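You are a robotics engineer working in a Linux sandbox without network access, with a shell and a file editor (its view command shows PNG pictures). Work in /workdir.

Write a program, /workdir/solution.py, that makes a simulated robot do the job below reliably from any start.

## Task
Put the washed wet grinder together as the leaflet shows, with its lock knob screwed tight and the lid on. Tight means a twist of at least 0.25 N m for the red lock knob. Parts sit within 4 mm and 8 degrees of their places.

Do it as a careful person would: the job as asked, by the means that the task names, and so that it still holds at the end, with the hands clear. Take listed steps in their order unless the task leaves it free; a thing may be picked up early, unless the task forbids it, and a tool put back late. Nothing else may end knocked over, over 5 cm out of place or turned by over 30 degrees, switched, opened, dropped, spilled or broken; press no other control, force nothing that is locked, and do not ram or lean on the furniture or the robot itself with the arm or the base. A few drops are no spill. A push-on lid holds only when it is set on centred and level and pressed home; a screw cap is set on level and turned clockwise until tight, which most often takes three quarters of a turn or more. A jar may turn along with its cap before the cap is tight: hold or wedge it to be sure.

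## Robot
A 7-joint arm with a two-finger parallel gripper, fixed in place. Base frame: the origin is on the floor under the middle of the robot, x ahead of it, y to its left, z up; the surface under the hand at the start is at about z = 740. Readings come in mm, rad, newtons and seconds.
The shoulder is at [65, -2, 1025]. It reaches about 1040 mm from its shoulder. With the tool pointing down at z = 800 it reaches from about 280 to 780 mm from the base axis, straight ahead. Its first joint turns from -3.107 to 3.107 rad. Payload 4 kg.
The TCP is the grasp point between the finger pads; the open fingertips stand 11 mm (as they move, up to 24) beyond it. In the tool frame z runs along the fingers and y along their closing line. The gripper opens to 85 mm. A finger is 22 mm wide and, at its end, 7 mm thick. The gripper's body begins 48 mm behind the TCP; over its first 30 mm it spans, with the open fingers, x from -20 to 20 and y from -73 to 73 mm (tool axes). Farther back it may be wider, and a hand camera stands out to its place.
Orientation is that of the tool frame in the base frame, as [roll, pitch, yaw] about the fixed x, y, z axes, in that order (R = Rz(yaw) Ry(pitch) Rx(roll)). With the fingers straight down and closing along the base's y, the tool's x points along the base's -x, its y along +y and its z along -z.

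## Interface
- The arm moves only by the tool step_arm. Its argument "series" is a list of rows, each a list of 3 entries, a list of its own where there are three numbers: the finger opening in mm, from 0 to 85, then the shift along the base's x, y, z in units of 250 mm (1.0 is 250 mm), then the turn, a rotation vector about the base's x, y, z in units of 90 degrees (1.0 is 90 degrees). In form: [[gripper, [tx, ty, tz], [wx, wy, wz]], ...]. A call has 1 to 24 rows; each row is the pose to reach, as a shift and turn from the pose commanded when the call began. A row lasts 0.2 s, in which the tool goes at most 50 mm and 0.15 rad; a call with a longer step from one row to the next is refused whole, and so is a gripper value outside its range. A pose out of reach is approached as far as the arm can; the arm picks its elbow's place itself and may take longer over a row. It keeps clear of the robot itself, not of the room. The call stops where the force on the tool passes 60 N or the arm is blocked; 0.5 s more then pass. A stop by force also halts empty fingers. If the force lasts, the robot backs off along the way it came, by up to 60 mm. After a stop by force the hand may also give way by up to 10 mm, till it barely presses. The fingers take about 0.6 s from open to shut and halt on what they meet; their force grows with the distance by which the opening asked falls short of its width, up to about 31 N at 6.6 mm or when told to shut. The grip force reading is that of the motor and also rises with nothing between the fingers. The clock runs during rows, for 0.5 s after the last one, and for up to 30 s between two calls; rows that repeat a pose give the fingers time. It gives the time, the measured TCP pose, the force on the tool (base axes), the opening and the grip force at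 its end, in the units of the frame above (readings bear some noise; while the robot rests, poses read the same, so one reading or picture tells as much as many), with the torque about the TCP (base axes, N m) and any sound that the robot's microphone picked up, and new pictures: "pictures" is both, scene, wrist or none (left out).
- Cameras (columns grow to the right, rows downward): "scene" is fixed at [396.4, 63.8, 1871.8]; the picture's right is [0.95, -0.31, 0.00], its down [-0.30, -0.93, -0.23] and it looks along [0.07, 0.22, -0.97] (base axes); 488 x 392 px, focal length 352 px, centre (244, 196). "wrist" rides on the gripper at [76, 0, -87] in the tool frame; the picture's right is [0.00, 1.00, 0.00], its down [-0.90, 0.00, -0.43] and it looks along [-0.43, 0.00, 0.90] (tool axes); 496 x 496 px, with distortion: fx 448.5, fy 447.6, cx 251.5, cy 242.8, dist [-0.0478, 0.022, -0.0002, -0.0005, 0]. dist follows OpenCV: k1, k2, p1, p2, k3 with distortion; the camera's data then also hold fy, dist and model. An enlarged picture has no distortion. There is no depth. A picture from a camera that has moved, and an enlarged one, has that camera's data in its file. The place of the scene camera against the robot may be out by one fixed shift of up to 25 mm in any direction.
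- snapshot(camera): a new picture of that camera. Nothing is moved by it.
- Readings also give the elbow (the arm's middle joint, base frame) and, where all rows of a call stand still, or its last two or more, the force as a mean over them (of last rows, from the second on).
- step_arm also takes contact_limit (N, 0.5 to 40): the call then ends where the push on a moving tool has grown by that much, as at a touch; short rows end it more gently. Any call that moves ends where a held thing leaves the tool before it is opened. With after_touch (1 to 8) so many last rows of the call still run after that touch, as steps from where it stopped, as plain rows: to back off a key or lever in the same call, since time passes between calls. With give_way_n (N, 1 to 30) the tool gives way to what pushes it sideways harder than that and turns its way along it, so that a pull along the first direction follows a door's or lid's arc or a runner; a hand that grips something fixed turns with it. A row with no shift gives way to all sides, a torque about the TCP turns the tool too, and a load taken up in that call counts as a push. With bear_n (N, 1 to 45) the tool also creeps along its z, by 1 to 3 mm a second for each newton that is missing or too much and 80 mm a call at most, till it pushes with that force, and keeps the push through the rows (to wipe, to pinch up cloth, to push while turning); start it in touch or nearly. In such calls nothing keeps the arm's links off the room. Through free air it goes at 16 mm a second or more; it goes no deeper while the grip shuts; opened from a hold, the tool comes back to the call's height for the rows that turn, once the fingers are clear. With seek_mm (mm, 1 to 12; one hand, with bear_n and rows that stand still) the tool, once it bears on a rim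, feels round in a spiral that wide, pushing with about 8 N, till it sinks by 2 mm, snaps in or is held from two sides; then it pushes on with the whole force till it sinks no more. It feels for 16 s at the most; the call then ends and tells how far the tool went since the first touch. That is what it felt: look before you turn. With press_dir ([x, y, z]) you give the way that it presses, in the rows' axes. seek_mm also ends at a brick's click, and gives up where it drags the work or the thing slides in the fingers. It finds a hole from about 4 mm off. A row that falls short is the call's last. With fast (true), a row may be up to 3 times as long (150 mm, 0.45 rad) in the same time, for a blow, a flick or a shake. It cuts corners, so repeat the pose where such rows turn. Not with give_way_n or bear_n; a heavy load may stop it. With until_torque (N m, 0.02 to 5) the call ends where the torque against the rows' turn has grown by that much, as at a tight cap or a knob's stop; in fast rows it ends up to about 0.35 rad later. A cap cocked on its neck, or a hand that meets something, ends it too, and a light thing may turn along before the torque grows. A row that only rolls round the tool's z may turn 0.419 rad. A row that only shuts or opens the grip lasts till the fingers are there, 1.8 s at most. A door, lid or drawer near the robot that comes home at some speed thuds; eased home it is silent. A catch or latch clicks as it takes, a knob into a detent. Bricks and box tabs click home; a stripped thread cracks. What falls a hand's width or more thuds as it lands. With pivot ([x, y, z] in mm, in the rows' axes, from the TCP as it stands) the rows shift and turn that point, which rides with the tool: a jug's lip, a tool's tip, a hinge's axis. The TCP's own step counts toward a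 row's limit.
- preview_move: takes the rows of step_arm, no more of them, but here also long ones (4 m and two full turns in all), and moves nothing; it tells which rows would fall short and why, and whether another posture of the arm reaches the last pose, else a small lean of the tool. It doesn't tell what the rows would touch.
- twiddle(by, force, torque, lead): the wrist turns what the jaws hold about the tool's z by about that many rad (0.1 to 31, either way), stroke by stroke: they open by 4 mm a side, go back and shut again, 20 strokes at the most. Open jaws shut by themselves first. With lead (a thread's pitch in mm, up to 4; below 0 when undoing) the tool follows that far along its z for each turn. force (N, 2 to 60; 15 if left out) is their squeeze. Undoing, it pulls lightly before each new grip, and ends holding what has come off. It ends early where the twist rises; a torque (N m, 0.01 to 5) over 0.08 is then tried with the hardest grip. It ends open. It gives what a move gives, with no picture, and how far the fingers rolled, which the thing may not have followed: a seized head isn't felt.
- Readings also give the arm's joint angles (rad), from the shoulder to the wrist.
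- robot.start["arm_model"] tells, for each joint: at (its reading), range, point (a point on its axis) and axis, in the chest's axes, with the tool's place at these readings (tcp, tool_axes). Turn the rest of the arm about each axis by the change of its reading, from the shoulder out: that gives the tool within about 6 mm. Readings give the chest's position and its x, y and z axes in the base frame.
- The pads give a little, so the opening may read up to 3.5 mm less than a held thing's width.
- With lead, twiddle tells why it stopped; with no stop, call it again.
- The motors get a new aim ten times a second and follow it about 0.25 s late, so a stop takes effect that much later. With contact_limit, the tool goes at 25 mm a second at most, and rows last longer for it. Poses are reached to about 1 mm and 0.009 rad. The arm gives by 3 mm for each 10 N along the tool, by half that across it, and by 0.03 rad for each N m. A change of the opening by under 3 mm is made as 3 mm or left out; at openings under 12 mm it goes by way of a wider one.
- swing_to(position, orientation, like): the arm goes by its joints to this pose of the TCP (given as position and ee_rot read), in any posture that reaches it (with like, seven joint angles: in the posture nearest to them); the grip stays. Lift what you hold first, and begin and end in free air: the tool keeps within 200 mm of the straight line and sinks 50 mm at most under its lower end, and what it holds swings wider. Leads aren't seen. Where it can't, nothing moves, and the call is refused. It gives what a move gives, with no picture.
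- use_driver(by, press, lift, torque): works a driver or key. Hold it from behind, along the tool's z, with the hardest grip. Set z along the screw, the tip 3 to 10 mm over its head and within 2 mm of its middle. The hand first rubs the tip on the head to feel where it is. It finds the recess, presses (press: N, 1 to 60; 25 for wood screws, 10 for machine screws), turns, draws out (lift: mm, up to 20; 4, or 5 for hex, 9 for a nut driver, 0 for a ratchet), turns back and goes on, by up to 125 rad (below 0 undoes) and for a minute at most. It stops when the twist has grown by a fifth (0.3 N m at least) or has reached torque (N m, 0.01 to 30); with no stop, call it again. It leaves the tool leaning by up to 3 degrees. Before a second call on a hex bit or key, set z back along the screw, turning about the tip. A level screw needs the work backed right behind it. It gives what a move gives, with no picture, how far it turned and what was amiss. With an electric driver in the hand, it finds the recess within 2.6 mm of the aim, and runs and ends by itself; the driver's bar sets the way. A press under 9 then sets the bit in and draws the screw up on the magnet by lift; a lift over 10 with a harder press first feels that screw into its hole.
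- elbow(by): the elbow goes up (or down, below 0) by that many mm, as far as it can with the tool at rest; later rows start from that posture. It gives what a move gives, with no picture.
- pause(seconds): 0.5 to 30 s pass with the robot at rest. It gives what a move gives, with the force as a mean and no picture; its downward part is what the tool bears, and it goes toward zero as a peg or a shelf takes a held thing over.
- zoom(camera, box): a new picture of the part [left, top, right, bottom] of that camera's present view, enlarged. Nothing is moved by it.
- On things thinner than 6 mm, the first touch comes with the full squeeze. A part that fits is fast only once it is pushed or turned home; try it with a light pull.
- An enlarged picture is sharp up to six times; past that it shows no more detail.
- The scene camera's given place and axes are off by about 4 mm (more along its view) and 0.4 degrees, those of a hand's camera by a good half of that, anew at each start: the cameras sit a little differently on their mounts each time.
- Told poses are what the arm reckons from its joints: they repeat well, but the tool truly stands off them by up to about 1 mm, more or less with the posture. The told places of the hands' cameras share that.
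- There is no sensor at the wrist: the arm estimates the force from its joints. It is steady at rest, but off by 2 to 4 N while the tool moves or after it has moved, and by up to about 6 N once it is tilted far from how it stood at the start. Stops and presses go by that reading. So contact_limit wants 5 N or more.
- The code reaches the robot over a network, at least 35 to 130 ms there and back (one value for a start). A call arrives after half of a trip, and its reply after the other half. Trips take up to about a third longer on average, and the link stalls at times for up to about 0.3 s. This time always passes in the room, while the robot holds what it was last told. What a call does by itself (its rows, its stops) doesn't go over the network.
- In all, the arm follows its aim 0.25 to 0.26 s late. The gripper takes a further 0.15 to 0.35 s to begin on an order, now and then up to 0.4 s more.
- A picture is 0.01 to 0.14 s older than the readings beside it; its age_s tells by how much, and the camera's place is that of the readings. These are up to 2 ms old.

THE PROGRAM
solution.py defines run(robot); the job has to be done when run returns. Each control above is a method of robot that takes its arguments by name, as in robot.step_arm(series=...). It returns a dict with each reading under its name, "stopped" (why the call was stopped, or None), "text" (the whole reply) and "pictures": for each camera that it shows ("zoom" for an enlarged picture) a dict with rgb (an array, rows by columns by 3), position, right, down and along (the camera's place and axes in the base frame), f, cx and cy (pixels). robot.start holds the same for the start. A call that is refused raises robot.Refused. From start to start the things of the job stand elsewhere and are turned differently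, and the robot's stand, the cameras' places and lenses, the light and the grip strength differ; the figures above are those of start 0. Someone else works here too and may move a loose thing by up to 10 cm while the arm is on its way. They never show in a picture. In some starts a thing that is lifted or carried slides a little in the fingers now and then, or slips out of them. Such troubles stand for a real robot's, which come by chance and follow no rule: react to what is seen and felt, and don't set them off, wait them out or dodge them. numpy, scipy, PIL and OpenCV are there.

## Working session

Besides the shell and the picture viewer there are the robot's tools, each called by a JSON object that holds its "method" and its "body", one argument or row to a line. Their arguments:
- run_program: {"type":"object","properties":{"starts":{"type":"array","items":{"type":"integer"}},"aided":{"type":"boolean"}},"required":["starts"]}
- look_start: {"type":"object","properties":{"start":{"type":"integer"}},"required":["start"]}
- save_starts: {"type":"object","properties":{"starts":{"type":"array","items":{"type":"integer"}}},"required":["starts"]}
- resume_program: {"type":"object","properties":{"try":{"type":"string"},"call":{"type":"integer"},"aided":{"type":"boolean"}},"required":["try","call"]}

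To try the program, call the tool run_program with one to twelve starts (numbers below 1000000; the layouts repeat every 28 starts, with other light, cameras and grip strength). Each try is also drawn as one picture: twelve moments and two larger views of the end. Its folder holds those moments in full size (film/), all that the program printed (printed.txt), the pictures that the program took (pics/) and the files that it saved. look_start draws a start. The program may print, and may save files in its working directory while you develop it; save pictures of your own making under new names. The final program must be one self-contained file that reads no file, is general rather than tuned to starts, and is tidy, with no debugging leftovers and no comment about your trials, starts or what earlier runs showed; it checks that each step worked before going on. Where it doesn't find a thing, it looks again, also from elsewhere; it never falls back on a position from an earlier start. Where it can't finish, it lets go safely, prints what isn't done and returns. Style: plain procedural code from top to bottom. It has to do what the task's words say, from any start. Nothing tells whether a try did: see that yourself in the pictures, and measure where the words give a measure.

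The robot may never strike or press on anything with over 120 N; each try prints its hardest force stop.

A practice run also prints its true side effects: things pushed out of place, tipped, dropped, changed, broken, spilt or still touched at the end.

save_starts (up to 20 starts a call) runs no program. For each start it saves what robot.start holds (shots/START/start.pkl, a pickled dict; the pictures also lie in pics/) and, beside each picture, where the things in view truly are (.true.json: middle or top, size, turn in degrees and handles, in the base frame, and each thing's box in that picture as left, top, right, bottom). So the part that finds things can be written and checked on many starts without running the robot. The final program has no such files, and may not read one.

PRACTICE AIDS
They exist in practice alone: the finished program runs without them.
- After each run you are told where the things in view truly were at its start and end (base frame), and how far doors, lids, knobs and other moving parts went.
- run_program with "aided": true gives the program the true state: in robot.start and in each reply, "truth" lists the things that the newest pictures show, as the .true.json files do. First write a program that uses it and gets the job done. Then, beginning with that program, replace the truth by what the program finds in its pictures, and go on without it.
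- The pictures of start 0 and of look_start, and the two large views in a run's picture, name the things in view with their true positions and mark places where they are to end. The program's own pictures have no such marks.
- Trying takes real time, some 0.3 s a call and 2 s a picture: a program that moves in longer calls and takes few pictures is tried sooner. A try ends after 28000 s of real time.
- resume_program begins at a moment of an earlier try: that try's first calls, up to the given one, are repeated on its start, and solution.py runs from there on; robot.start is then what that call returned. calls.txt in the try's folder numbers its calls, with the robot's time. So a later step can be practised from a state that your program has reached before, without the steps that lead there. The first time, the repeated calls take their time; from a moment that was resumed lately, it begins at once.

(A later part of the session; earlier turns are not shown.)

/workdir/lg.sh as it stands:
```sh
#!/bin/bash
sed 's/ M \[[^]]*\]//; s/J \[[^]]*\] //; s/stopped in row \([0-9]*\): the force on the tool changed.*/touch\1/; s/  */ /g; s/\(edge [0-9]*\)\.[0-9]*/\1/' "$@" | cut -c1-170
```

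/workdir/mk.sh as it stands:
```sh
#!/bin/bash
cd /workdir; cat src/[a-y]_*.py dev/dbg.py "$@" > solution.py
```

```bash
cd /workdir && cat src/h_take.py src/i_mount.py src/j_run.py dev/dbg.py dev/r4.py dev/core.py; ls runs/016_start9 | head -20; du -sh runs
```

```text
# ---------------------------------------------------------------- taking parts

def pinch(part, T, yaw, lean):
    """The tool's pose for a grip across the part's upright axis.

    The axis passes `ahead` mm in front of the fingertips' middle; their lowest corner is `clear` mm over the part's origin.
    """
    R = hand((0, 0, 0), yaw, lean)
    rise = part["clear"] + (part["ahead"] + 11) * np.sin(np.radians(lean))
    return shifted(R, T[:3, 3] + rise * EZ - apply(R, (part["ahead"], 0, fingertip(part["width"]))))


def grasp_for(name, T, about=False):
    """The grip that leans least and lets the arm hover over the part; `about` turns the camera toward the robot."""
    part, facing = PARTS[name], azimuth(T[:3, 3])
    yaws = [facing] if part["yaws"] is None else yaw_of(T) + np.array(part["yaws"])
    yaw = min(yaws, key=lambda y: abs(wrap(y - facing)))
    if about:
        return pinch(dict(part, ahead=-part["ahead"]), T, yaw + 180, 0)
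    for lean in np.arange(part["lean"], 46):
        if name == "stone":
            grasp = pose(T[:3, 3], yaw, 0, lean * np.sign(wrap(facing - yaw))) @ pinch(part, np.eye(4), 0, 0)
        else:
            grasp = pinch(part, T, yaw, lean)
        if max(stretch(grasp), stretch(shifted(grasp, part["hover"] * EZ))) < REACH - 4:
            break
    return grasp


def part_view(arm, part, T):
    return close_view(arm, T[:3, 3] + part["level"] * EZ, (18 if part is PARTS["drum"] else part["radius"]) + 14)


def measure(part, T, views, shift, height, tilt, turn):
    """Fits the part in enlarged views, given how unsure its place, height, tilt and turn are."""
    turn = turn if part["period"] else 0
    spans = [shift, shift, height if height > 2 else 0, 0, 0, turn]
    found, share = fit(part["form"], T, views, [shift, shift, height, tilt, tilt, turn], spans)
    log("  fit", _n[0] - 1, found[:3, 3], "yaw %.1f tilt %.1f share %.2f moved" % (yaw_of(found), tilt_of(found), share), np.round(step_of(inv(T) @ found), 1))  #D
    return found, share


def come_over(arm, world, name, about):
    """Brings the open hand over the part, following it if it has been moved, and gives its pose."""
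    part, loose = PARTS[name], world["loose"][name]
    if not loose:
        loose.append(search(arm, world, name, world["base"]))
    for _ in range(6):
        T = loose[0]
        arm["grip"] = min(85, part["width"] + part["spare"])
        look = shifted(grasp_for(name, T, about), part["look"] * EZ)
        nearby = apart(tool_pose(arm), look) < 150 and apart(look, world["base"]) > 330
        travel(arm, look, look[2, 3] if nearby else CLEAR_HEIGHT)
        seen = recognise(world, name, [wrist_view(arm)], T, T[2, 3])
        loose[0] = search(arm, world, name, T) if seen is None else seen
        if seen is None or apart(seen, T) > 25 or (part["period"] and abs(wrap(yaw_of(seen) - yaw_of(T), part["period"])) > 25):
            continue
        T = pose(np.r_[seen[:2, 3], T[2, 3]], yaw_of(seen))
        if not move(arm, shifted(grasp_for(name, T, about), part["hover"] * EZ), 10, contact_limit=10):
            raise Mishap("something is in the way")
        T, share = measure(part, T, [part_view(arm, part, T)], 4, 0.5, 0.3, 4)
        if share > 0.45:
            return T
    raise Mishap("it could not be made out")


def take(arm, world, name, about=False, T=None):
    """Picks the part up and notes its pose in the tool's frame."""
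    part = PARTS[name]
    T = come_over(arm, world, name, about) if T is None else T
    grasp = grasp_for(name, T, about)
    move(arm, shifted(grasp, part["hover"] * EZ))
    way = grasp[:3, 3] - tool_pose(arm)[:3, 3]
    if slide(arm, way + 6 * EZ, 5, contact_limit=8):
        slide(arm, grasp[:3, 3] - tool_pose(arm)[:3, 3], 2, contact_limit=8)
    if tool_pose(arm)[2, 3] > grasp[2, 3] + 3:
        raise Mishap("the fingers met something")
    width = grip(arm, 0)
    show(arm, " shut")  #D
    if abs(width - part["width"]) > 3.5:
        raise Mishap("the fingers did not close on it")
    held = inv(tool_pose(arm)) @ T
    if name == "stone":
        held = pose(held[:3, 3], 0, 0, 180)
    held[1, 3] = 0
    arm["load"] = dict(name=name, part=part, held=held, origin=T)
    slide(arm, 40 * EZ, 8)


def load_pose(arm):
    return tool_pose(arm) @ arm["load"]["held"]


def load_height(arm):
    return load_pose(arm)[2, 3]


def check_load(arm):
    """Looks at the held part and corrects its pose in the tool's frame, as it may have slid."""
    part, T = arm["load"]["part"], load_pose(arm)
    views = [part_view(arm, part, T)]
    found, share = measure(part, T, views, 2.5, 0.7, 0.7, 1.5)
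    slid, slid_share = measure(part, T, views, 8, 8, 8, 4)
    if slid_share > share + 0.1:
        found, share = slid, slid_share
        log("SLID", step_of(inv(T) @ slid))  #D
    if share < 0.35:
        raise Mishap("it is not seen in the fingers")
    arm["load"]["held"] = inv(tool_pose(arm)) @ found


def holding_at(arm, at, yaw):
    """The tool's pose that holds the part upright at that place, with that yaw."""
    return pose(at, yaw) @ inv(arm["load"]["held"])


def yaw_for(arm, hand_yaw):
    """The held part's yaw when the hand has that yaw."""
    return hand_yaw - yaw_of(inv(arm["load"]["held"]))


def carry(arm, at, yaw):
    """Takes the held part to that place, passing over the grinder's shaft."""
    name = arm["load"]["name"]
    goal = holding_at(arm, at, yaw)
    hangs = goal[2, 3] - at[2] + RESTING[name] - TRAY
    travel(arm, goal, TABLE + TIP + 30 + hangs, 26 if name in ("drum", "stone", "lid") else 36)


def lower(arm, z, stride):
    """Lowers the held part to the height z. Tells whether it got there without a touch."""
    way = z - load_height(arm)
    return way > -0.5 or slide(arm, way * EZ, stride, contact_limit=6)


def release(arm, rise):
    """Eases off, opens the fingers a little and draws the hand straight up."""
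    part = arm["load"]["part"]
    show(arm, " low %.1f" % load_height(arm))  #D
    let_go(arm, part["width"] + 11)
    slide(arm, rise * EZ)


def set_down(arm, world, T):
    """Puts the held part down at a free place, where it can be taken again."""
    name = arm["load"]["name"]
    yaw = yaw_of(T) if name in ("wiper", "cradle", "stone") else yaw_for(arm, azimuth(T[:3, 3]))
    if apart(tool_pose(arm), T) < 300 and apart(tool_pose(arm), world["base"]) > 330:
        travel(arm, holding_at(arm, T[:3, 3] + 45 * EZ, yaw), TRAY + 150)
    else:
        carry(arm, T[:3, 3] + 45 * EZ, yaw)
    if lower(arm, T[2, 3] + 6, 5):
        lower(arm, T[2, 3] - 5, 1)
    world["loose"][name][0] = pose(T[:3, 3], yaw)
    release(arm, 45)


# ---------------------------------------------------------------- mounting parts

def on_shaft(world, height):
    return apply(world["base"], height * EZ)


def across(world):
    """The yaw that points across the base, away from the robot."""
    base = world["base"]
    return min(yaw_of(base) + np.array([90, -90]), key=lambda y: abs(wrap(y - azimuth(base[:3, 3]))))


def sight_shaft(arm, world, yaw, ahead, aside):
    """Finds the shaft's tip from two places beside it, with the hand in the attitude that it will work in."""
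    tip, views = on_shaft(world, TIP), []
    turned = pose(yaw=yaw_of(holding_at(arm, tip, yaw)))
    for left in (aside, -aside):
        at = tip - apply(turned, (ahead, left, -15))
        if views:
            slide(arm, at - load_pose(arm)[:3, 3], 30)
        else:
            carry(arm, at, yaw)
        views.append(close_view(arm, tip - 10 * EZ, 20))
    for span in (4, 10):
        found, share = fit(shaft_shape(), world["base"], views, [span, span, 0.7, 0, 0, 0], [span, span, 0, 0, 0, 0], 0.8)
        log("  shaft", _n[0] - 2, apply(found, TIP * EZ), "share %.2f" % share)  #D
        if share > 0.3:
            world["base"] = found
            return
    raise Mishap("the shaft was not seen")


def line_up(arm, at, yaw):
    """Brings the held part upright to a place close by."""
    goal = holding_at(arm, at, yaw)
    if np.linalg.norm(step_of(inv(goal) @ tool_pose(arm))[3:]) > 1.0:
        move(arm, goal, 15)
    slide(arm, at - load_pose(arm)[:3, 3], 15)


def pass_edge(arm, aim, edge, depth=4, tries=21):
    """Lowers the held part past an edge at that height; where it is caught, tries the places round the aim."""
    lower(arm, edge + 4, 5)
    off = (aim - load_pose(arm)[:3, 3]) * [1, 1, 0]
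    places = sorted((np.array([x, y, 0]) for x in range(-7, 8) for y in range(-7, 8)), key=lambda p: np.linalg.norm(p - off))
    at = np.zeros(3)
    for place in places[:tries]:
        slide(arm, place - at, contact_limit=12)
        at = place
        if lower(arm, edge - depth, 1) or load_height(arm) < edge - depth + 1:
            return
        log("  CAUGHT %.0f" % edge, place[:2], off[:2], "z %.1f" % load_height(arm), arm["reading"]["wrist_force"])  #D
        slide(arm, max(2, edge + 2 - load_height(arm)) * EZ)
    raise Mishap("it would not go in")


def touch_down(arm, seat):
    """Lowers the held part till it rests, and gives how far over the seat's height that is."""
    if lower(arm, seat + 7, 5):
        lower(arm, seat - 3, 1)
    return load_height(arm) - seat


def key_drum(arm, world):
    """Turns the drum step by step till its socket sinks over the coupling."""
    seat = on_shaft(world, SEATS["drum"])
    for _ in range(11):
        if touch_down(arm, seat[2]) < 2.5:
            return
        log("  KEY %.1f" % load_height(arm))  #D
        slide(arm, 3 * EZ)
        turn = 7 * (-1 if world["drum_turn"] > 0 else 1)
        move(arm, pose(seat, turn) @ pose(-seat) @ tool_pose(arm))
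    raise Mishap("it would not sink onto the coupling")


def thread(arm, world, name):
    """Threads the held part onto the shaft and lowers it to its seat."""
    part, base_yaw = PARTS[name], yaw_of(world["base"])
    yaw = yaw_for(arm, across(world) - (90 if name == "sleeve" else 0))
    if name == "drum":
        own = yaw_of(arm["load"]["origin"]) - world["drum_yaw"]
        world["drum_turn"] = wrap(base_yaw + own - yaw, 60)
        yaw += world["drum_turn"]
        carry(arm, on_shaft(world, TIP + 16), yaw)
    else:
        yaw += wrap(base_yaw - yaw, part["period"]) if name in ("coupling", "cradle") else 0
        sight_shaft(arm, world, yaw, *((22, 55) if name == "cradle" else (part["radius"] + 16, 28)))
    check_load(arm)
    line_up(arm, on_shaft(world, TIP + 8), yaw)
    if name == "knob":
        return pass_edge(arm, on_shaft(world, 0), on_shaft(world, TIP)[2], 3)
    steps = dict(coupling=[TIP, 142], drum=[TIP - 13, 129], washer=[TIP, 142], cradle=[TIP, 176]).get(name, [TIP])
    for step in steps:
        pass_edge(arm, on_shaft(world, 0), on_shaft(world, step)[2])
    if name == "coupling":
        lower(arm, on_shaft(world, TIP - 127)[2], 4)
    elif name == "drum":
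        key_drum(arm, world)
    else:
        touch_down(arm, on_shaft(world, SEATS[name])[2])
    release(arm, on_shaft(world, TIP + 45)[2] - tool_pose(arm)[2, 3])


def screw_knob(arm, world):
    """Screws the knob down from the shaft's tip till it is tight."""
    touch_down(arm, on_shaft(world, TIP - 5)[2])
    arm["load"], arm["grip"] = None, 66
    for _ in range(6):
        arm["reading"] = arm["robot"].twiddle(by=31, force=15, torque=KNOB_TORQUE, lead=1.25)
        show(arm, " twiddle")  #D
        if arm["reading"]["stopped"]:
            break
    world["tight"] = "torque asked" in (arm["reading"]["stopped"] or "")
    slide(arm, 45 * EZ)


def sight_cradle(arm, world, point, radius, turn):
    T = world["cradle"]
    view = close_view(arm, apply(T, point), radius)
    view["hiders"] += [placed(S, solid) for name, S in world["mounted"] if name in ("stone", "wiper")
                       for solid in PARTS[name]["form"]["solids"]]
    found, share = measure(PARTS["cradle"], T, [view], 1.5, 0.5, 0.5, turn)
    if share > 0.4:
        world["cradle"] = found


def place_in_cradle(world, name):
    """Where the next stone or wiper belongs, in the cradle's frame."""
    second = any(n == name for n, _ in world["mounted"])
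    if name == "stone":
        return pose(yaw=180 * second) @ pose((53.5, 0, 10))
    far = 90 * np.sign(wrap(across(world) - yaw_of(world["cradle"])))
    return pose(yaw=far + 180 * second) @ pose((58.4, 0, 13.5))


def set_stone(arm, world):
    seat = world["cradle"] @ place_in_cradle(world, "stone")
    at, yaw = seat[:3, 3], yaw_of(seat)
    carry(arm, at + 115 * EZ, yaw)
    check_load(arm)
    line_up(arm, at + 100 * EZ, yaw)
    pass_edge(arm, at, at[2] + 48, 12)
    pass_edge(arm, at, at[2] + 19, 7)
    lower(arm, at[2] + 9, 1)
    release(arm, 115)


def set_wiper(arm, world):
    socket = place_in_cradle(world, "wiper")
    seat = world["cradle"] @ socket
    carry(arm, apply(seat, (-5, 12, 108)), yaw_of(seat))
    check_load(arm)
    if not move(arm, holding_at(arm, apply(seat, (-5, 12, 50)), yaw_of(seat)), 10, contact_limit=8):
        raise Mishap("something is in the way")
    sight_cradle(arm, world, socket[:3, 3], 45, 3)
    seat = world["cradle"] @ socket
    line_up(arm, seat[:3, 3] + 46 * EZ, yaw_of(seat))
    pass_edge(arm, seat[:3, 3], seat[2, 3] + 24, 18)
    touch_down(arm, seat[2, 3])
    release(arm, 100)


def set_lid(arm, world):
    seat, yaw = on_shaft(world, SEATS["lid"]), yaw_for(arm, azimuth(world["base"][:3, 3]))
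    carry(arm, seat + 55 * EZ, yaw)
    check_load(arm)
    line_up(arm, seat + 45 * EZ, yaw)
    pass_edge(arm, seat, seat[2] + 6)
    touch_down(arm, seat[2])
    slide(arm, -4 * EZ, 1, contact_limit=10)
    release(arm, 50)


def seat_of(world, name):
    if name in SEATS:
        return world["base"] @ pose(SEATS[name] * EZ)
    return world["cradle"] @ place_in_cradle(world, name)


def inspect(arm, world, name):
    """Looks at the part's seat from two sides. Gives the part's pose there, or None, and whether it sits right."""
    part, seat, views = PARTS[name], seat_of(world, name), []
    left = toward(lean_and_yaw(tool_pose(arm))[1] + 90)
    for shift in (40, -80):
        slide(arm, shift * left, 40)
        views.append(part_view(arm, part, seat))
    T, share = measure(part, seat, views, 3, 8, 4, 30 if name == "knob" else 6)
    off = step_of(inv(seat) @ T)
    right = share > 0.35 and np.linalg.norm(off[:3]) < 3.5 and tilt_of(T) < 7
    log("CHECK", name, right, "share %.2f" % share, np.round(off, 1))  #D
    if right and name == "cradle":
        world["cradle"] = T
    return (T if share > 0.35 else None), right


# ---------------------------------------------------------------- the job

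def mount(arm, world, name):
    """One attempt at taking the part and putting it in its place."""
    second_wiper = name == "wiper" and any(n == "wiper" for n, _ in world["mounted"])
    take(arm, world, name, second_wiper)
    if name == "knob" and arm["load"]["held"][2, 2] > -0.9999:
        set_down(arm, world, min(world["vacant"], key=lambda T: np.linalg.norm(T[:3, 3] - SHOULDER)))
        take(arm, world, name)
    if name in ("washer", "sleeve", "spring"):
        world["vacant"].append(arm["load"]["origin"])
    if name == "stone":
        set_stone(arm, world)
    elif name == "wiper":
        set_wiper(arm, world)
    elif name == "lid":
        set_lid(arm, world)
    else:
        thread(arm, world, name)
    if name == "knob":
        screw_knob(arm, world)


def do_step(arm, world, name):
    log("==", name, arm["reading"]["t"])  #D
    mount(arm, world, name)
    inspect(arm, world, name)
    world["mounted"].append((name, seat_of(world, name)))
    world["loose"][name].pop(0)
    if name == "stone":
        sight_cradle(arm, world, (0, 0, 17), 100, 6)
    tell(arm, name)  #D


def run(robot):
    arm = start_arm(robot)
    world = dict(loose={name: [] for name in PARTS}, mounted=[], vacant=[])
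    calibrate_camera(arm)
    survey(arm, world)
    world["drum_yaw"] = heading(world["loose"]["lid"][0][:3, 3] - world["loose"]["drum"][0][:3, 3]) - 90
    world["cradle"] = world["base"] @ pose(SEATS["cradle"] * EZ)
    try:
        for name in ORDER:
            do_step(arm, world, name)
    except Mishap as e:
        show(arm, "MISHAP %s" % e); tell(arm, name)
        let_go(arm, 85); slide(arm, 60 * EZ)
        search(arm, world, name, tool_pose(arm)); tell(arm, name)


import pickle
np.set_printoptions(precision=1,suppress=True,linewidth=200)
_n=[0]; _log=open('log.txt','a')
TN={'drum':'grinder drum'}
def log(*a):
    print(*a,file=_log); _log.flush()
def keep(name,view):
    v={k:x for k,x in view.items() if k!='log'}; v['rgb']=v['rgb'].astype(np.uint8); pickle.dump(v,open('v%03d.pkl'%_n[0],'wb')); _n[0]+=1; return view
def show(arm,tag=''):
    r=arm['reading']; log(tag,'t%.0f'%r['t'],r['position'],'F',r['wrist_force'],'g',r['grip_width'],'j3/7',np.degrees(r['joint angles'])[[2,6]].round(),(r['stopped'] or '')[:110].replace('the force on the tool changed by as much as was asked; the commanded pose now lies on the row\'s line, as far a','touch'),r.get('sound',''),r.get('fingers rolled',''))
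def tell(arm,name):
    if 'truth' not in arm['robot'].start: return
    o=[]
    for cam in ('wrist','scene'):
        t=arm['robot'].snapshot(camera=cam).get('truth') or []
        for x in t['things'] if isinstance(t,dict) else t:
            s=(x['centre'],x['yaw'],x['tilt'])
            if TN.get(name,name) in x['name'] and s not in o: o.append(s)
        if o: break
    log('TRUE',name,*o)
def run(robot):
    arm=start_arm(robot); arm['grip']=0
    def st(tag):
        t=robot.snapshot(camera='wrist')['truth']; t=t['things'] if isinstance(t,dict) else t
        d=[x for x in t if 'grinder drum' in x['name']][0]; r=arm['reading']
        log(tag,'t%.0f'%r['t'],r['position'],'rel',np.array(d['centre'])-r['position'],d['yaw'],d['tilt'],'F',r['wrist_force'][2],r['finger_force'],r['grip_width'])
    st('start')
    slide(arm,10*EZ,3); st('up10')
    for k in range(3): arm['reading']=robot.pause(seconds=8); st('pause')
    slide(arm,60*EZ,5); st('slow up')
    slide(arm,150*EZ,26); st('fast up')
    slide(arm,np.array([150,-100,0]),26); st('fast across')
    slide(arm,np.array([-150,100,0]),26); st('fast back')
    slide(arm,-150*EZ,26); st('fast down')
    for k in range(2): arm['reading']=robot.pause(seconds=8); st('pause')
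    slide(arm,-75*EZ,4,contact_limit=6); st('down')
    grip(arm,50); slide(arm,200*EZ,30)
    for b in (100,200):
        arm['reading']=robot.elbow(by=b); show(arm,'elbow'); log(arm['reading']['elbow'],arm['reading']['joint angles'])
import pickle, sys, os, glob
for _f in sorted(glob.glob('/workdir/src/[a-e]_*.py')): exec(compile(open(_f).read(),_f,'exec'))
np.set_printoptions(precision=2,suppress=True,linewidth=160)
from geo import load, hs, vs, out, bright, grid
def draw(view,items,g=0.7,crop=None,sc=1):
    im=cv2.resize(bright(view['rgb'],g),None,fx=sc,fy=sc,interpolation=cv2.INTER_CUBIC)
    for k,(form,T) in enumerate(items):
        p,_=outline(form,T,view)
        for u in project(view,apply(T,p)): cv2.circle(im,tuple(int(x) for x in np.round(((u+.5)*sc-.5)*8)),6,[(255,0,255),(0,255,255),(255,255,0)][k%3],-1,cv2.LINE_AA,3)
    return im
def orth(view,o,ex,ey,w,h,s,g=0.7,step=5):
    a,b=np.meshgrid((np.arange(int(w*s))+.5)/s-w/2,h/2-(np.arange(int(h*s))+.5)/s)
    X=np.array(o)+a[...,None]*np.array(ex)+b[...,None]*np.array(ey)
    return grid(bright(sample(view['rgb'],project(view,X)),g),s,step)
def lv(f):
    v=pickle.load(open(f+'.pkl','rb')); v['rgb']=v['rgb'].astype(np.float32); v['log']=np.log(v['rgb']+14); return v
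def rays(view,u):
    K=np.array([[view['focal'][0],0,view['centre'][0]],[0,view['focal'][1],view['centre'][1]],[0,0,1]])
    n=cv2.undistortPoints(np.atleast_2d(u).astype(float)[:,None],K,np.array(view['dist'],float))[:,0]
    return np.c_[n,np.ones(len(n))]@view['camera'][:3,:3].T
def onz(view,u,z):
    d=rays(view,u); c=view['camera'][:3,3]; return c+d*((z-c[2])/d[:,2])[:,None]
calls.txt
film.png
log.txt
printed.txt
solution.py
v000.pkl
v001.pkl
v002.pkl
v003.pkl
v004.pkl
v005.pkl
v006.pkl
v007.pkl
v008.pkl
v009.pkl
v010.pkl
v011.pkl
v012.pkl
v013.pkl
v014.pkl
529M	runs
```

View /workdir/start0/pics/000_scene.png

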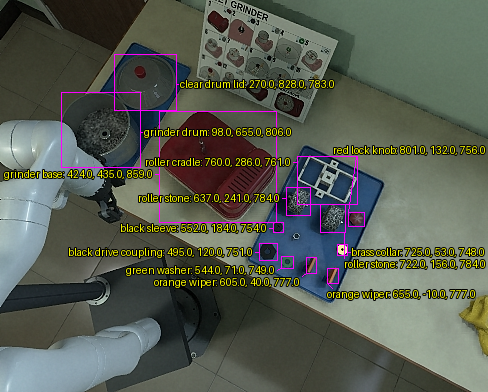

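{"method": "resume_program", "body": {
  "try": "016_start9",
  "call": 63,
  "aided": true
}}

```text
start 9: the program ran to its end; ended at 177 s after 31 calls; force stops 0; side effects: none; picture: runs/017_start9/film.png
truly, at the start (base frame, mm): grinder base middle [360.0, 417.0, 859.0], turned -62.0 degrees; black drive coupling middle [495.0, 120.0, 751.0], turned -45.0 degrees; grinder drum middle [52.0, 641.0, 806.0], turned -45.0 degrees; green washer middle [544.0, 71.0, 749.0], turned -45.0 degrees; roller cradle middle [760.0, 286.0, 761.0], turned -45.0 degrees; black sleeve middle [552.0, 184.0, 754.0], turned -45.0 degrees; coil spring middle [598.0, 138.0, 755.0], turned -45.0 degrees; brass collar middle [725.0, 53.0, 748.0], turned -45.0 degrees; clear drum lid middle [223.0, 814.0, 783.0], turned -45.0 degrees; roller stone middle [637.0, 241.0, 784.0], turned -45.0 degrees; orange wiper middle [605.0, 40.0, 777.0], turned -45.0 degrees; roller stone middle [722.0, 156.0, 784.0], turned -45.0 degrees; orange wiper middle [655.0, -10.0, 777.0], turned -45.0 degrees; red lock knob middle [801.0, 132.0, 756.0], turned -45.0 degrees
truly, at the end (base frame, mm): grinder base middle [360.0, 417.0, 859.0], turned -62.0 degrees; black drive coupling middle [338.0, 460.0, 833.0], turned -62.0 degrees; grinder drum middle [52.0, 641.0, 806.0], turned -55.0 degrees; green washer middle [544.0, 71.0, 749.0], turned -45.0 degrees; roller cradle middle [760.0, 286.0, 761.0], turned -45.0 degrees; black sleeve middle [552.0, 184.0, 754.0], turned -45.0 degrees; coil spring middle [598.0, 138.0, 755.0], turned -45.0 degrees; brass collar middle [725.0, 53.0, 748.0], turned -45.0 degrees; clear drum lid middle [223.0, 814.0, 783.0],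 turned -45.0 degrees; roller stone middle [637.0, 241.0, 784.0], turned -45.0 degrees; orange wiper middle [605.0, 40.0, 777.0], turned -45.0 degrees; roller stone middle [722.0, 156.0, 784.0], turned -45.0 degrees; orange wiper middle [655.0, -10.0, 777.0], turned -45.0 degrees; red lock knob middle [801.0, 132.0, 756.0], turned -45.0 degrees; blue tray middle [137.0, 727.0, 746.0], turned -45.0 degrees
```

```bash
cd /workdir && cat runs/017_start9/log.txt; grep -n -A14 "== drum" runs/016_start9/log.txt | ./lg.sh; grep -A8 "== drum" runs/016_start{1,2,7,17}/log.txt | grep -E "SLID|shut"
```

```text
start t112 [53.5, 631.3, 796.4] rel [-1.5  9.7  9.6] -45.0 0 F -0.9 0.1 85.1
up10 t114 [52.8, 631.1, 802.8] rel [-0.8  9.9  3.2] -45.0 0 F -2.3 38.9 35.2
pause t123 [52.8, 631.3, 802.9] rel [-0.8  9.7  3.1] -45.0 0 F -6.1 38.6 35.2
pause t131 [52.8, 631.3, 802.9] rel [-0.8  9.7  3.1] -45.0 0 F -5.9 38.7 35.2
pause t140 [52.8, 631.4, 803.0] rel [-0.8  9.6  3. ] -45.0 0 F -6.1 38.7 35.2
STOP t142 [52.9, 632.2, 828.1] F [-1.3, -0.3, -0.4] g 0.0 j3/7 [-51. -43.] stopped in row 5: the held thing left the tool; the commanded pose is now the measured one  
slow up t142 [52.9, 632.2, 828.1] rel [ -0.9   8.8 -22.1] -55.0 0 F -0.4 28.7 0.0
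fast up t144 [52.3, 632.3, 977.8] rel [  -0.3    8.7 -171.8] -55.0 0 F -1.0 29.3 0.0
fast across t146 [203.1, 531.5, 977.8] rel [-151.1  109.5 -171.8] -55.0 0 F -0.2 29.3 0.0
fast back t149 [53.1, 631.9, 978.4] rel [  -1.1    9.1 -172.4] -55.0 0 F -1.6 29.4 0.0
fast down t151 [53.2, 631.2, 828.2] rel [ -1.2   9.8 -22.2] -55.0 0 F 0.3 29.2 0.0
pause t159 [53.4, 631.7, 828.3] rel [ -1.4   9.3 -22.3] -55.0 0 F 0.9 29.1 0.0
pause t168 [53.4, 631.7, 828.3] rel [ -1.4   9.3 -22.3] -55.0 0 F 1.0 29.0 0.0
down t170 [52.5, 631.8, 814.8] rel [-0.5  9.2 -8.8] -55.0 0 F 2.6 28.9 0.0
elbow t176 [52.6, 631.6, 1013.6] F [-1.1, -2.8, -0.5] g 49.9 j3/7 [-23. -10.]   
[116.0, 229.0, 1373.3] [1.358, 0.6, -0.407, 1.236, 0.293, 1.021, -0.183]
elbow t177 [52.6, 631.6, 1013.8] F [-1.3, -1.9, -1.7] g 49.9 j3/7 [-10.  -4.]   
[86.0, 226.0, 1379.0] [1.482, 0.572, -0.173, 1.241, 0.122, 1.0, -0.072]
27:== drum 92.3
28- fit 21 [ 52.6 640.9 743.9] yaw -0.0 tilt 0.0 share 0.95 moved [-0.7 -0.8 -0.1 0. -0. -0. ]
29- shut t110 [52.8, 631.3, 796.7] F [-2.3, -2.6, -1.0] g 35.2 j3/7 [-48. -46.] 
30- fit 22 [340.4 461. 997.7] yaw -77.2 tilt 0.5 share 0.60 moved [-0. 1.6 -0.4 -0. 0. -0. ]
31- fit 22 [339. 460.4 992.7] yaw -77.2 tilt 1.3 share 0.96 moved [ 0.2 -0. -5.3 0.8 -0.3 -0. ]
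32-SLID [ 0.2 -0. -5.3 0.8 -0.3 -0. ]
33- KEY 831.1
34- low 827.3 t139 [331.3, 456.2, 885.6] F [-3.2, -1.4, -12.7] g 33.9 j3/7 [-38. -86.] touch8
35- fit 24 [339.8 460.9 824.8] yaw -62.3 tilt 1.6 share 0.70 moved [-0.7 1.2 -1.8 1.3 0.9 0. ]
36-CHECK drum True share 0.70 [-0.7 1.2 -1.8 1.3 0.9 0. ]
37-TRUE drum ([339.0, 460.0, 889.0], -124.0, 0)
38-== washer 145.1
39- cand washer [545.3 70. 744. ] -0 1.82 -0.01
40- fit 26 [544.8 69.9 743.7] yaw -0.0 tilt 0.0 share 0.95 moved [-0.4 -0.1 -0.2 -0. 0. 0. ]
41- shut t158 [537.0, 69.1, 770.6] F [-0.8, -0.5, 2.7] g 36.0 j3/7 [ -3. -49.] 
runs/016_start1/log.txt- shut t105 [71.2, 576.6, 796.7] F [1.3, 0.9, 1.5] g 35.7 j3/7 [-17. -27.]   
runs/016_start1/log.txt-SLID [ 0.3  1.1 -4.2  1.7 -0.8 -0. ]
runs/016_start2/log.txt- shut t123 [-7.9, 681.9, 796.5] F [1.2, 1.8, 1.5] g 34.3 j3/7 [-62. -42.]   
runs/016_start7/log.txt- shut t105 [630.6, 25.0, 796.1] F [-2.0, -0.3, 1.0] g 35.1 j3/7 [-17. -28.]   
runs/016_start7/log.txt-SLID [-0.4 -0.1 -2.9 -0.4 -1.3 -0. ]
runs/016_start17/log.txt- shut t102 [467.1, 293.9, 797.5] F [2.4, 0.6, 1.4] g 36.0 j3/7 [-21. -49.]   
```

```bash
cd /workdir && sed -n 58,70p runs/016_start9/calls.txt | cut -c1-220
```

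```text
58 104.6 s step_arm
59 104.7 s zoom
60 105.5 s step_arm
61 107.4 s step_arm
62 108.8 s step_arm
63 110.5 s step_arm
64 112.1 s step_arm
65 118.2 s step_arm
66 118.2 s zoom
67 119.0 s step_arm
68 119.8 s step_arm
69 121.1 s step_arm
70 123.5 s step_arm
```

{"method": "resume_program", "body": {
  "try": "016_start9",
  "call": 64,
  "aided": true
}}

```text
start 9: the program ran to its end; ended at 181 s after 31 calls; force stops 0; side effects: none; picture: runs/018_start9/film.png
truly, at the start (base frame, mm): grinder base middle [360.0, 417.0, 859.0], turned -62.0 degrees; black drive coupling middle [495.0, 120.0, 751.0], turned -45.0 degrees; grinder drum middle [52.0, 641.0, 806.0], turned -45.0 degrees; green washer middle [544.0, 71.0, 749.0], turned -45.0 degrees; roller cradle middle [760.0, 286.0, 761.0], turned -45.0 degrees; black sleeve middle [552.0, 184.0, 754.0], turned -45.0 degrees; coil spring middle [598.0, 138.0, 755.0], turned -45.0 degrees; brass collar middle [725.0, 53.0, 748.0], turned -45.0 degrees; clear drum lid middle [223.0, 814.0, 783.0], turned -45.0 degrees; roller stone middle [637.0, 241.0, 784.0], turned -45.0 degrees; orange wiper middle [605.0, 40.0, 777.0], turned -45.0 degrees; roller stone middle [722.0, 156.0, 784.0], turned -45.0 degrees; orange wiper middle [655.0, -10.0, 777.0], turned -45.0 degrees; red lock knob middle [801.0, 132.0, 756.0], turned -45.0 degrees
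truly, at the end (base frame, mm): grinder base middle [360.0, 417.0, 859.0], turned -62.0 degrees; black drive coupling middle [338.0, 460.0, 833.0], turned -62.0 degrees; grinder drum middle [56.0, 638.0, 806.0], turned -53.0 degrees; green washer middle [544.0, 71.0, 749.0], turned -45.0 degrees; roller cradle middle [760.0, 286.0, 761.0], turned -45.0 degrees; black sleeve middle [552.0, 184.0, 754.0], turned -45.0 degrees; coil spring middle [598.0, 138.0, 755.0], turned -45.0 degrees; brass collar middle [725.0, 53.0, 748.0], turned -45.0 degrees; clear drum lid middle [224.0, 814.0, 783.0], turned -45.0 degrees; roller stone middle [637.0, 241.0, 784.0], turned -45.0 degrees; orange wiper middle [605.0, 40.0, 777.0], turned -45.0 degrees; roller stone middle [722.0, 156.0, 784.0], turned -45.0 degrees; orange wiper middle [655.0, -10.0, 777.0], turned -45.0 degrees; red lock knob middle [801.0, 132.0, 756.0], turned -45.0 degrees; blue tray middle [138.0, 727.0, 746.0], turned -45.0 degrees
```

```bash
cd /workdir && cat runs/018_start9/log.txt
```

```text
start t114 [52.6, 630.9, 836.5] rel [  3.4   7.1 -30.5] -53.0 0 F 1.4 0.1 85.1
up10 t115 [53.4, 631.2, 846.8] rel [  2.6   6.8 -40.8] -53.0 0 F -2.3 28.4 0.0
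pause t124 [53.2, 631.2, 846.6] rel [  2.8   6.8 -40.6] -53.0 0 F -2.3 28.0 0.0
pause t132 [53.2, 631.2, 846.6] rel [  2.8   6.8 -40.6] -53.0 0 F -2.2 28.2 0.0
pause t141 [53.2, 631.2, 846.6] rel [  2.8   6.8 -40.6] -53.0 0 F -2.3 28.4 0.0
slow up t144 [53.5, 631.1, 906.6] rel [   2.5    6.9 -100.6] -53.0 0 F -2.6 28.5 0.0
fast up t146 [53.0, 630.8, 1056.8] rel [   3.     7.2 -250.8] -53.0 0 F -1.2 28.0 0.0
fast across t148 [203.5, 531.0, 1056.9] rel [-147.5  107.  -250.9] -53.0 0 F -0.8 28.2 0.0
fast back t150 [52.5, 631.7, 1055.6] rel [   3.5    6.3 -249.6] -53.0 0 F -1.4 28.7 0.0
fast down t152 [53.0, 631.0, 906.3] rel [   3.     7.  -100.3] -53.0 0 F -0.7 28.3 0.0
pause t161 [53.0, 631.0, 906.7] rel [   3.     7.  -100.7] -53.0 0 F -0.6 28.5 0.0
pause t169 [53.0, 631.0, 906.7] rel [   3.     7.  -100.7] -53.0 0 F -0.5 28.6 0.0
down t174 [53.3, 631.3, 831.1] rel [  2.7   6.7 -25.1] -53.0 0 F -0.1 27.8 0.0
elbow t180 [53.1, 631.1, 1031.9] F [-1.9, -2.6, -0.3] g 49.6 j3/7 [-24. -10.]   
[115.9, 225.9, 1376.0] [1.353, 0.592, -0.421, 1.194, 0.295, 1.073, -0.18]
elbow t181 [53.1, 631.0, 1031.8] F [0.0, -1.4, -1.8] g 49.6 j3/7 [-11.  -4.]   
[87.0, 222.3, 1381.0] [1.475, 0.564, -0.188, 1.201, 0.127, 1.054, -0.073]
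```

```bash
cd /workdir && grep -c SLID runs/016_*/log.txt; grep -h SLID runs/016_*/log.txt; sed -i 's/    arm=start_arm(robot); arm\[.grip.\]=0/    arm=dict(robot=robot,reading=robot.start,grip=0,load=None)/' dev/r4.py && head -3 dev/r4.py && ./mk.sh dev/r4.py
```

```text
runs/016_start1/log.txt:1
runs/016_start11/log.txt:1
runs/016_start17/log.txt:0
runs/016_start2/log.txt:0
runs/016_start7/log.txt:1
runs/016_start9/log.txt:1
SLID [ 0.3  1.1 -4.2  1.7 -0.8 -0. ]
SLID [-0.9  0.3 -1.6 -1.7  2.5 -0. ]
SLID [-0.4 -0.1 -2.9 -0.4 -1.3 -0. ]
SLID [ 0.2 -0.  -5.3  0.8 -0.3 -0. ]
def run(robot):
    arm=dict(robot=robot,reading=robot.start,grip=0,load=None)
    def st(tag):
```

{"method": "resume_program", "body": {
  "try": "016_start9",
  "call": 64,
  "aided": true
}}

```text
start 9: the program ran to its end; ended at 181 s after 29 calls; force stops 0; side effects: none; picture: runs/019_start9/film.png
truly, at the start (base frame, mm): grinder base middle [360.0, 417.0, 859.0], turned -62.0 degrees; black drive coupling middle [495.0, 120.0, 751.0], turned -45.0 degrees; grinder drum middle [52.0, 641.0, 806.0], turned -45.0 degrees; green washer middle [544.0, 71.0, 749.0], turned -45.0 degrees; roller cradle middle [760.0, 286.0, 761.0], turned -45.0 degrees; black sleeve middle [552.0, 184.0, 754.0], turned -45.0 degrees; coil spring middle [598.0, 138.0, 755.0], turned -45.0 degrees; brass collar middle [725.0, 53.0, 748.0], turned -45.0 degrees; clear drum lid middle [223.0, 814.0, 783.0], turned -45.0 degrees; roller stone middle [637.0, 241.0, 784.0], turned -45.0 degrees; orange wiper middle [605.0, 40.0, 777.0], turned -45.0 degrees; roller stone middle [722.0, 156.0, 784.0], turned -45.0 degrees; orange wiper middle [655.0, -10.0, 777.0], turned -45.0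 degrees; red lock knob middle [801.0, 132.0, 756.0], turned -45.0 degrees
truly, at the end (base frame, mm): grinder base middle [360.0, 417.0, 859.0], turned -62.0 degrees; black drive coupling middle [338.0, 460.0, 833.0], turned -62.0 degrees; grinder drum middle [53.0, 640.0, 806.0], turned -53.0 degrees; green washer middle [544.0, 71.0, 749.0], turned -45.0 degrees; roller cradle middle [760.0, 286.0, 761.0], turned -45.0 degrees; black sleeve middle [552.0, 184.0, 754.0], turned -45.0 degrees; coil spring middle [598.0, 138.0, 755.0], turned -45.0 degrees; brass collar middle [725.0, 53.0, 748.0], turned -45.0 degrees; clear drum lid middle [223.0, 814.0, 783.0], turned -45.0 degrees; roller stone middle [637.0, 241.0, 784.0], turned -45.0 degrees; orange wiper middle [605.0, 40.0, 777.0], turned -45.0 degrees; roller stone middle [722.0, 156.0, 784.0], turned -45.0 degrees; orange wiper middle [655.0, -10.0, 777.0], turned -45.0 degrees; red lock knob middle [801.0, 132.0, 756.0], turned -45.0 degrees; blue tray middle [137.0, 727.0, 746.0], turned -45.0 degrees
```

```bash
cd /workdir && cat runs/019_start9/log.txt
```

```text
start t112 [53.2, 630.5, 832.8] rel [-1.2  8.5  5.2] -53.0 1 F -18.0 38.7 33.9
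up10 t114 [52.9, 631.2, 846.4] rel [-0.9  8.8  4.6] -53.0 1 F -19.1 38.8 33.9
pause t123 [53.1, 631.2, 846.2] rel [-1.1  8.8  4.8] -53.0 1 F -19.0 38.9 33.9
pause t131 [53.1, 631.2, 846.2] rel [-1.1  8.8  4.8] -53.0 1 F -19.0 38.6 33.9
pause t140 [53.1, 631.2, 846.2] rel [-1.1  8.8  4.8] -53.0 1 F -19.1 38.1 33.9
slow up t143 [53.3, 631.6, 906.5] rel [-1.3  8.4  4.5] -53.0 1 F -19.2 38.7 33.9
fast up t145 [52.9, 631.3, 1056.1] rel [-0.9  8.7  4.9] -53.0 1 F -17.5 38.8 33.9
fast across t147 [202.7, 531.5, 1057.8] rel [-0.7  8.5  4.2] -53.0 1 F -17.4 38.6 33.9
fast back t149 [52.7, 632.1, 1056.4] rel [-1.7  7.9  4.6] -53.0 1 F -17.2 38.8 33.9
fast down t151 [53.3, 631.2, 905.9] rel [-1.3  8.8  5.1] -53.0 1 F -19.2 39.3 33.9
pause t160 [53.3, 631.2, 905.6] rel [-1.3  8.8  4.4] -53.0 1 F -19.0 38.8 33.9
pause t168 [53.3, 631.2, 905.6] rel [-1.3  8.8  4.4] -53.0 1 F -19.0 39.0 33.9
down t173 [52.9, 630.7, 830.6] rel [-0.9  9.3  5.4] -53.0 1 F -16.6 38.6 33.9
elbow t180 [52.7, 630.7, 1031.5] F [-1.7, -2.2, 0.0] g 49.9 j3/7 [-24. -10.]   
[116.1, 225.8, 1375.9] [1.353, 0.592, -0.424, 1.196, 0.297, 1.073, -0.183]
elbow t181 [52.9, 630.8, 1031.5] F [-0.9, -2.1, -0.8] g 49.9 j3/7 [-9. -3.]   
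[83.1, 222.0, 1382.0] [1.492, 0.56, -0.157, 1.203, 0.108, 1.051, -0.061]
```

```bash
cd /workdir && cat dev/data.py dev/t7.py dev/r3.py dev/t8.py; for s in 1 2 17; do echo "--- $s"; grep "found wiper" runs/016_start$s/log.txt; sed -n '/== wiper/,$p' runs/016_start$s/log.txt | ./lg.sh | head -24; done; nproc
```

```text
from core import *
TN={'coupling':'coupling','drum':'grinder drum','washer':'washer','cradle':'cradle','stone':'stone','wiper':'wiper','sleeve':'sleeve','spring':'spring','collar':'collar','knob':'knob','lid':'lid','base':'base'}
def tpose(x,name):
    T=pose((x['centre'][0],x['centre'][1],x['foot_top_z'][0]),x['yaw'])
    if name=='stone': T[2,3]=x['centre'][2]
    if name=='wiper': T=T@pose((0,-17,38),90)
    if name=='base': T=T@pose((-48,0,0))
    return T
def load_run(d):
    V={os.path.basename(f)[:-4]:lv(f[:-4]) for f in sorted(glob.glob(d+'/*.pkl'))}
    seen={}
    for v in V.values():
        for x in v.get('truth',[]): seen[x['name'],tuple(x['centre'][:2])]=x
    return V,{n:[tpose(x,n) for x in seen.values() if TN[n] in x['name']] for n in TN}
RUNS=sorted(glob.glob('/workdir/runs/015_*'))
exec(open('t6.py').read().split('res=')[0])
from multiprocessing import Pool
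def one(d):
    V,W=load_run(d); fan=[V['fan%d'%k] for k in range(7)]; R={}
    for n in (sys.argv[2:] or PARTS):
        lim=110 if n=='base' else 40
        def rate(views):
            c=candidates(n,views)
            good=[x for x in c if err(n,x[1],W)[0]<lim]; bad=[x for x in c if err(n,x[1],W)[0]>=lim]
            return good,(bad[0][0] if bad else 0)
        f=lambda g,b: '%.2f(%.0f,%.0f)/%.2f'%(g[0][0],*err(n,g[0][1],W),b) if g else 'none/%.2f'%b
        if sys.argv[1]=='fan': R[n]=f(*rate(fan))
        else:
            g,b=rate([V[n+'0']]); R[n]=f(g,max([b]+[rate([V[k]])[1] for k in ('stone0','spring0','wiper0','knob0','lid0')]))
    return R
t0=time.time(); Rs=Pool(2).map(one,RUNS)
for n in Rs[0]: print('%-9s'%n,*[R[n] for R in Rs])
print(time.time()-t0)
def run(robot):
    arm,world=setup(robot)
    def snap(n):
        r=robot.snapshot(camera='wrist'); v=make_view(r['pictures']['wrist'],arm['correction'],opening(arm)); t=r['truth']; v['truth']=t['things'] if isinstance(t,dict) else t; keep(n,v); return v
    seen={}
    for k,a in enumerate((100,65,30,-5,-40,-75,-110)):
        ok=move(arm,aimed_at(SHOULDER*[1,1,0]+660*toward(a)+TABLE*EZ,a,35,620),45); log('fan',a,ok,arm['reading']['position'],arm['reading']['joint angles'])
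        for x in snap('fan%d'%k)['truth']: seen[x['name'],tuple(x['centre'][:2])]=x
    b=world['base']; a=azimuth(b[:3,3])
    for k,o in enumerate((-15,15)):
        travel(arm,aimed_at(apply(b,(48,0,85)),a+o,25+o,400),1100); snap('base%d'%k)
    for n in TN:
        for k,T in enumerate([tpose(x,n) for x in seen.values() if TN[n] in x['name'] and 'base' not in x['name'] and (n!='drum' or 'lid' not in x['name'])][:2]):
            part=PARTS[n]; g=(stone_grasp if n=='stone' else grasp_for)(part,T)
            arm['grip']=min(85,part['width']+part['spare'])
            ok=travel(arm,within_reach(shifted(g,(130 if n=='drum' else 110)*EZ)),1039 if n in('coupling','drum','washer','lid') else 920)
            v=snap('%s%d'%(n,k)); log(n,ok,'lean %.0f'%tilt_of(pose(roll=180)@g),'turn %.0f'%wrist_turn(g),'j7 %.0f'%np.degrees(arm['reading']['joint angles'][6]),T[:2,3],[x['centre'][:2] for x in v['truth'] if TN[n] in x['name'] and 'base' not in x['name']])
            if n=='lid':
                keep('lidz',dict(close_view(arm,T[:3,3]+70*EZ,40),truth=v['truth']))
from core import *
import re
def checks(d):
    L=open(d+'/log.txt').read().split('\n'); o=[]
    for i,l in enumerate(L):
        if l.startswith('CHECK'):
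            f=L[i-1]; k=int(f.split()[1]); p=np.array(re.search(r'\[(.*?)\]',f).group(1).split(),float); y=float(re.search(r'yaw (\S+)',f).group(1))
            off=np.array(re.search(r'\[(.*?)\]',l).group(1).split(),float)
            o.append((l.split()[1],[lv(d+'/v%03d'%j) for j in (k-1,k)],pose(p,y)@pose(-off[:3]),pose(p,y,off[4],off[3])))
    return o
if __name__=='__main__':
    c=checks('../runs/016_start9'); c1=checks('../runs/016_start1'); ims=[]
    for n,V,seat,T in (c[12],c[7],c[9],c1[4]): ims.append(vs(*[cv2.resize(draw(v,[(PARTS[n]['form'],T)]),(330,330),interpolation=cv2.INTER_AREA) for v in V]))
    out('a',hs(*ims))
--- 1
found wiper [669.  -68.9] -136 1.92
found wiper [595.5 -43.5] 46 1.67
== wiper 310.7
 cand wiper [643.9 -92.5 782. ] 45 1.94 -0.22
 cand wiper [643.9 -92.5 782. ] 45 1.86 -0.22
 cand wiper [594.4 -43.3 781.9] 46 1.63 -0.24
 cand wiper [667.6 -68. 782. ] -135 1.90 -0.22
 cand wiper [594.1 -42.8 781.9] 45 1.63 -0.24
 cand wiper [643.9 -92.5 782.1] 45 1.91 -0.22
 cand wiper [594.3 -43.2 782. ] 46 1.66 -0.24
 cand wiper [594.3 -43.2 782. ] 46 1.61 -0.24
 cand wiper [667.8 -68.1 782.1] -135 1.92 -0.22
 cand wiper [667.8 -68.1 782.1] -135 1.90 -0.22
 cand wiper [594.2 -42.8 781.9] 45 1.68 -0.24
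 cand wiper [643.7 -92.5 782.1] 45 1.92 -0.22
 cand wiper [594. -43.3 782. ] 46 1.64 -0.24
 cand wiper [668. -68.1 782.1] -135 1.94 -0.22
 cand wiper [594.5 -42.8 782. ] 45 1.60 -0.23
MISHAP it could not be made out t365 [648.2, -86.9, 925.1] F [0.8, -0.6, -0.3] g 29.6 j3/7 [-21. 44.] 
TRUE wiper ([605.0, -31.0, 777.0], -45.0, 0) ([655.0, -80.0, 777.0], -45.0, 0)
SEARCH wiper [648.2 -86.2 985. ]
 cand wiper [594.5 -43.2 782. ] 45 1.73 -0.23
 cand wiper [644.6 -92.3 782.1] 45 1.71 -0.07
 cand wiper [594.5 -43.2 782. ] 45 1.56 -0.23
TRUE wiper ([605.0, -31.0, 777.0], -45.0, 0) ([655.0, -80.0, 777.0], -45.0, 0)
--- 2
found wiper [486.3  70. ] 47 1.83
found wiper [536.8  21.4] 46 1.80
== wiper 336.1
 cand wiper [510. 92.8 782.1] -134 1.95 -0.22
 cand wiper [537.3 19.4 781.9] 47 1.89 -0.24
 cand wiper [487. 69.2 782.1] 46 2.03 -0.22
 cand wiper [510.2 92.6 782.1] -134 1.92 -0.22
 cand wiper [537.4 19.3 781.9] 47 1.86 -0.24
 cand wiper [487. 69.2 782.1] 46 2.01 -0.22
 cand wiper [510.2 92.5 782.2] -134 1.98 -0.22
 cand wiper [537.3 19.4 782. ] 47 1.81 -0.24
 cand wiper [487.2 69.2 782.2] 46 2.02 -0.22
 cand wiper [487.2 69.2 782.2] 46 1.92 -0.22
MISHAP it could not be made out t388 [504.6, 86.5, 925.3] F [-0.3, -0.3, -2.2] g 30.8 j3/7 [ -20. -155.] 
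TRUE wiper ([499.0, 81.0, 777.0], -44.0, 0) ([549.0, 33.0, 777.0], -44.0, 0)
SEARCH wiper [504.2 86.9 985.1]
 cand wiper [536.8 20.9 782. ] 46 1.97 -0.24
 cand wiper [536.8 20.9 782. ] 46 1.81 -0.24
 cand wiper [486.2 68.6 782. ] 47 1.78 -0.21
 cand wiper [486.2 68.6 782. ] 47 1.77 -0.21
TRUE wiper ([499.0, 81.0, 777.0], -44.0, 0) ([549.0, 33.0, 777.0], -44.0, 0)
--- 17
found wiper [ 389.5 -501. ] 0 1.89
found wiper [ 389.7 -570.9] -1 1.84
== wiper 315.6
 cand wiper [ 423.7 -500.4 782. ] -180 1.95 -0.22
 cand wiper [ 390.7 -570.1 782. ] -0 1.61 -0.23
 cand wiper [ 389.2 -499.7 782.1] -0 2.03 -0.22
 cand wiper [ 423.7 -500. 782.1] -180 1.97 -0.22
 cand wiper [ 390.8 -569.7 782. ] -0 1.62 -0.24
 cand wiper [ 389.4 -499.8 782.1] -0 2.07 -0.22
 cand wiper [ 389.4 -499.8 782.1] -0 1.90 -0.22
 cand wiper [ 423.7 -500.4 782.1] -180 1.87 -0.22
 cand wiper [ 390.7 -570.1 782.1] -0 1.61 -0.24
 cand wiper [ 389.2 -499.8 782.2] 0 2.02 -0.22
MISHAP it could not be made out t366 [416.3, -500.3, 925.8] F [0.6, 2.7, -0.4] g 30.0 j3/7 [ 5. -123.] 
TRUE wiper ([406.0, -500.0, 777.0], -90.0, 0) ([406.0, -570.0, 777.0], -90.0, 0)
SEARCH wiper [ 416. -500.4 985.8]
 cand wiper [ 390.1 -570.6 782.1] 0 1.79 -0.24
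 cand wiper [ 390.2 -570.6 782.1] 0 1.72 -0.24
 cand wiper [ 389.3 -500.9 782. ] 1 1.69 -0.21
 cand wiper [ 389.3 -500.9 782. ] 1 1.66 -0.21
TRUE wiper ([406.0, -500.0, 777.0], -90.0, 0) ([406.0, -570.0, 777.0], -90.0, 0)
2
```

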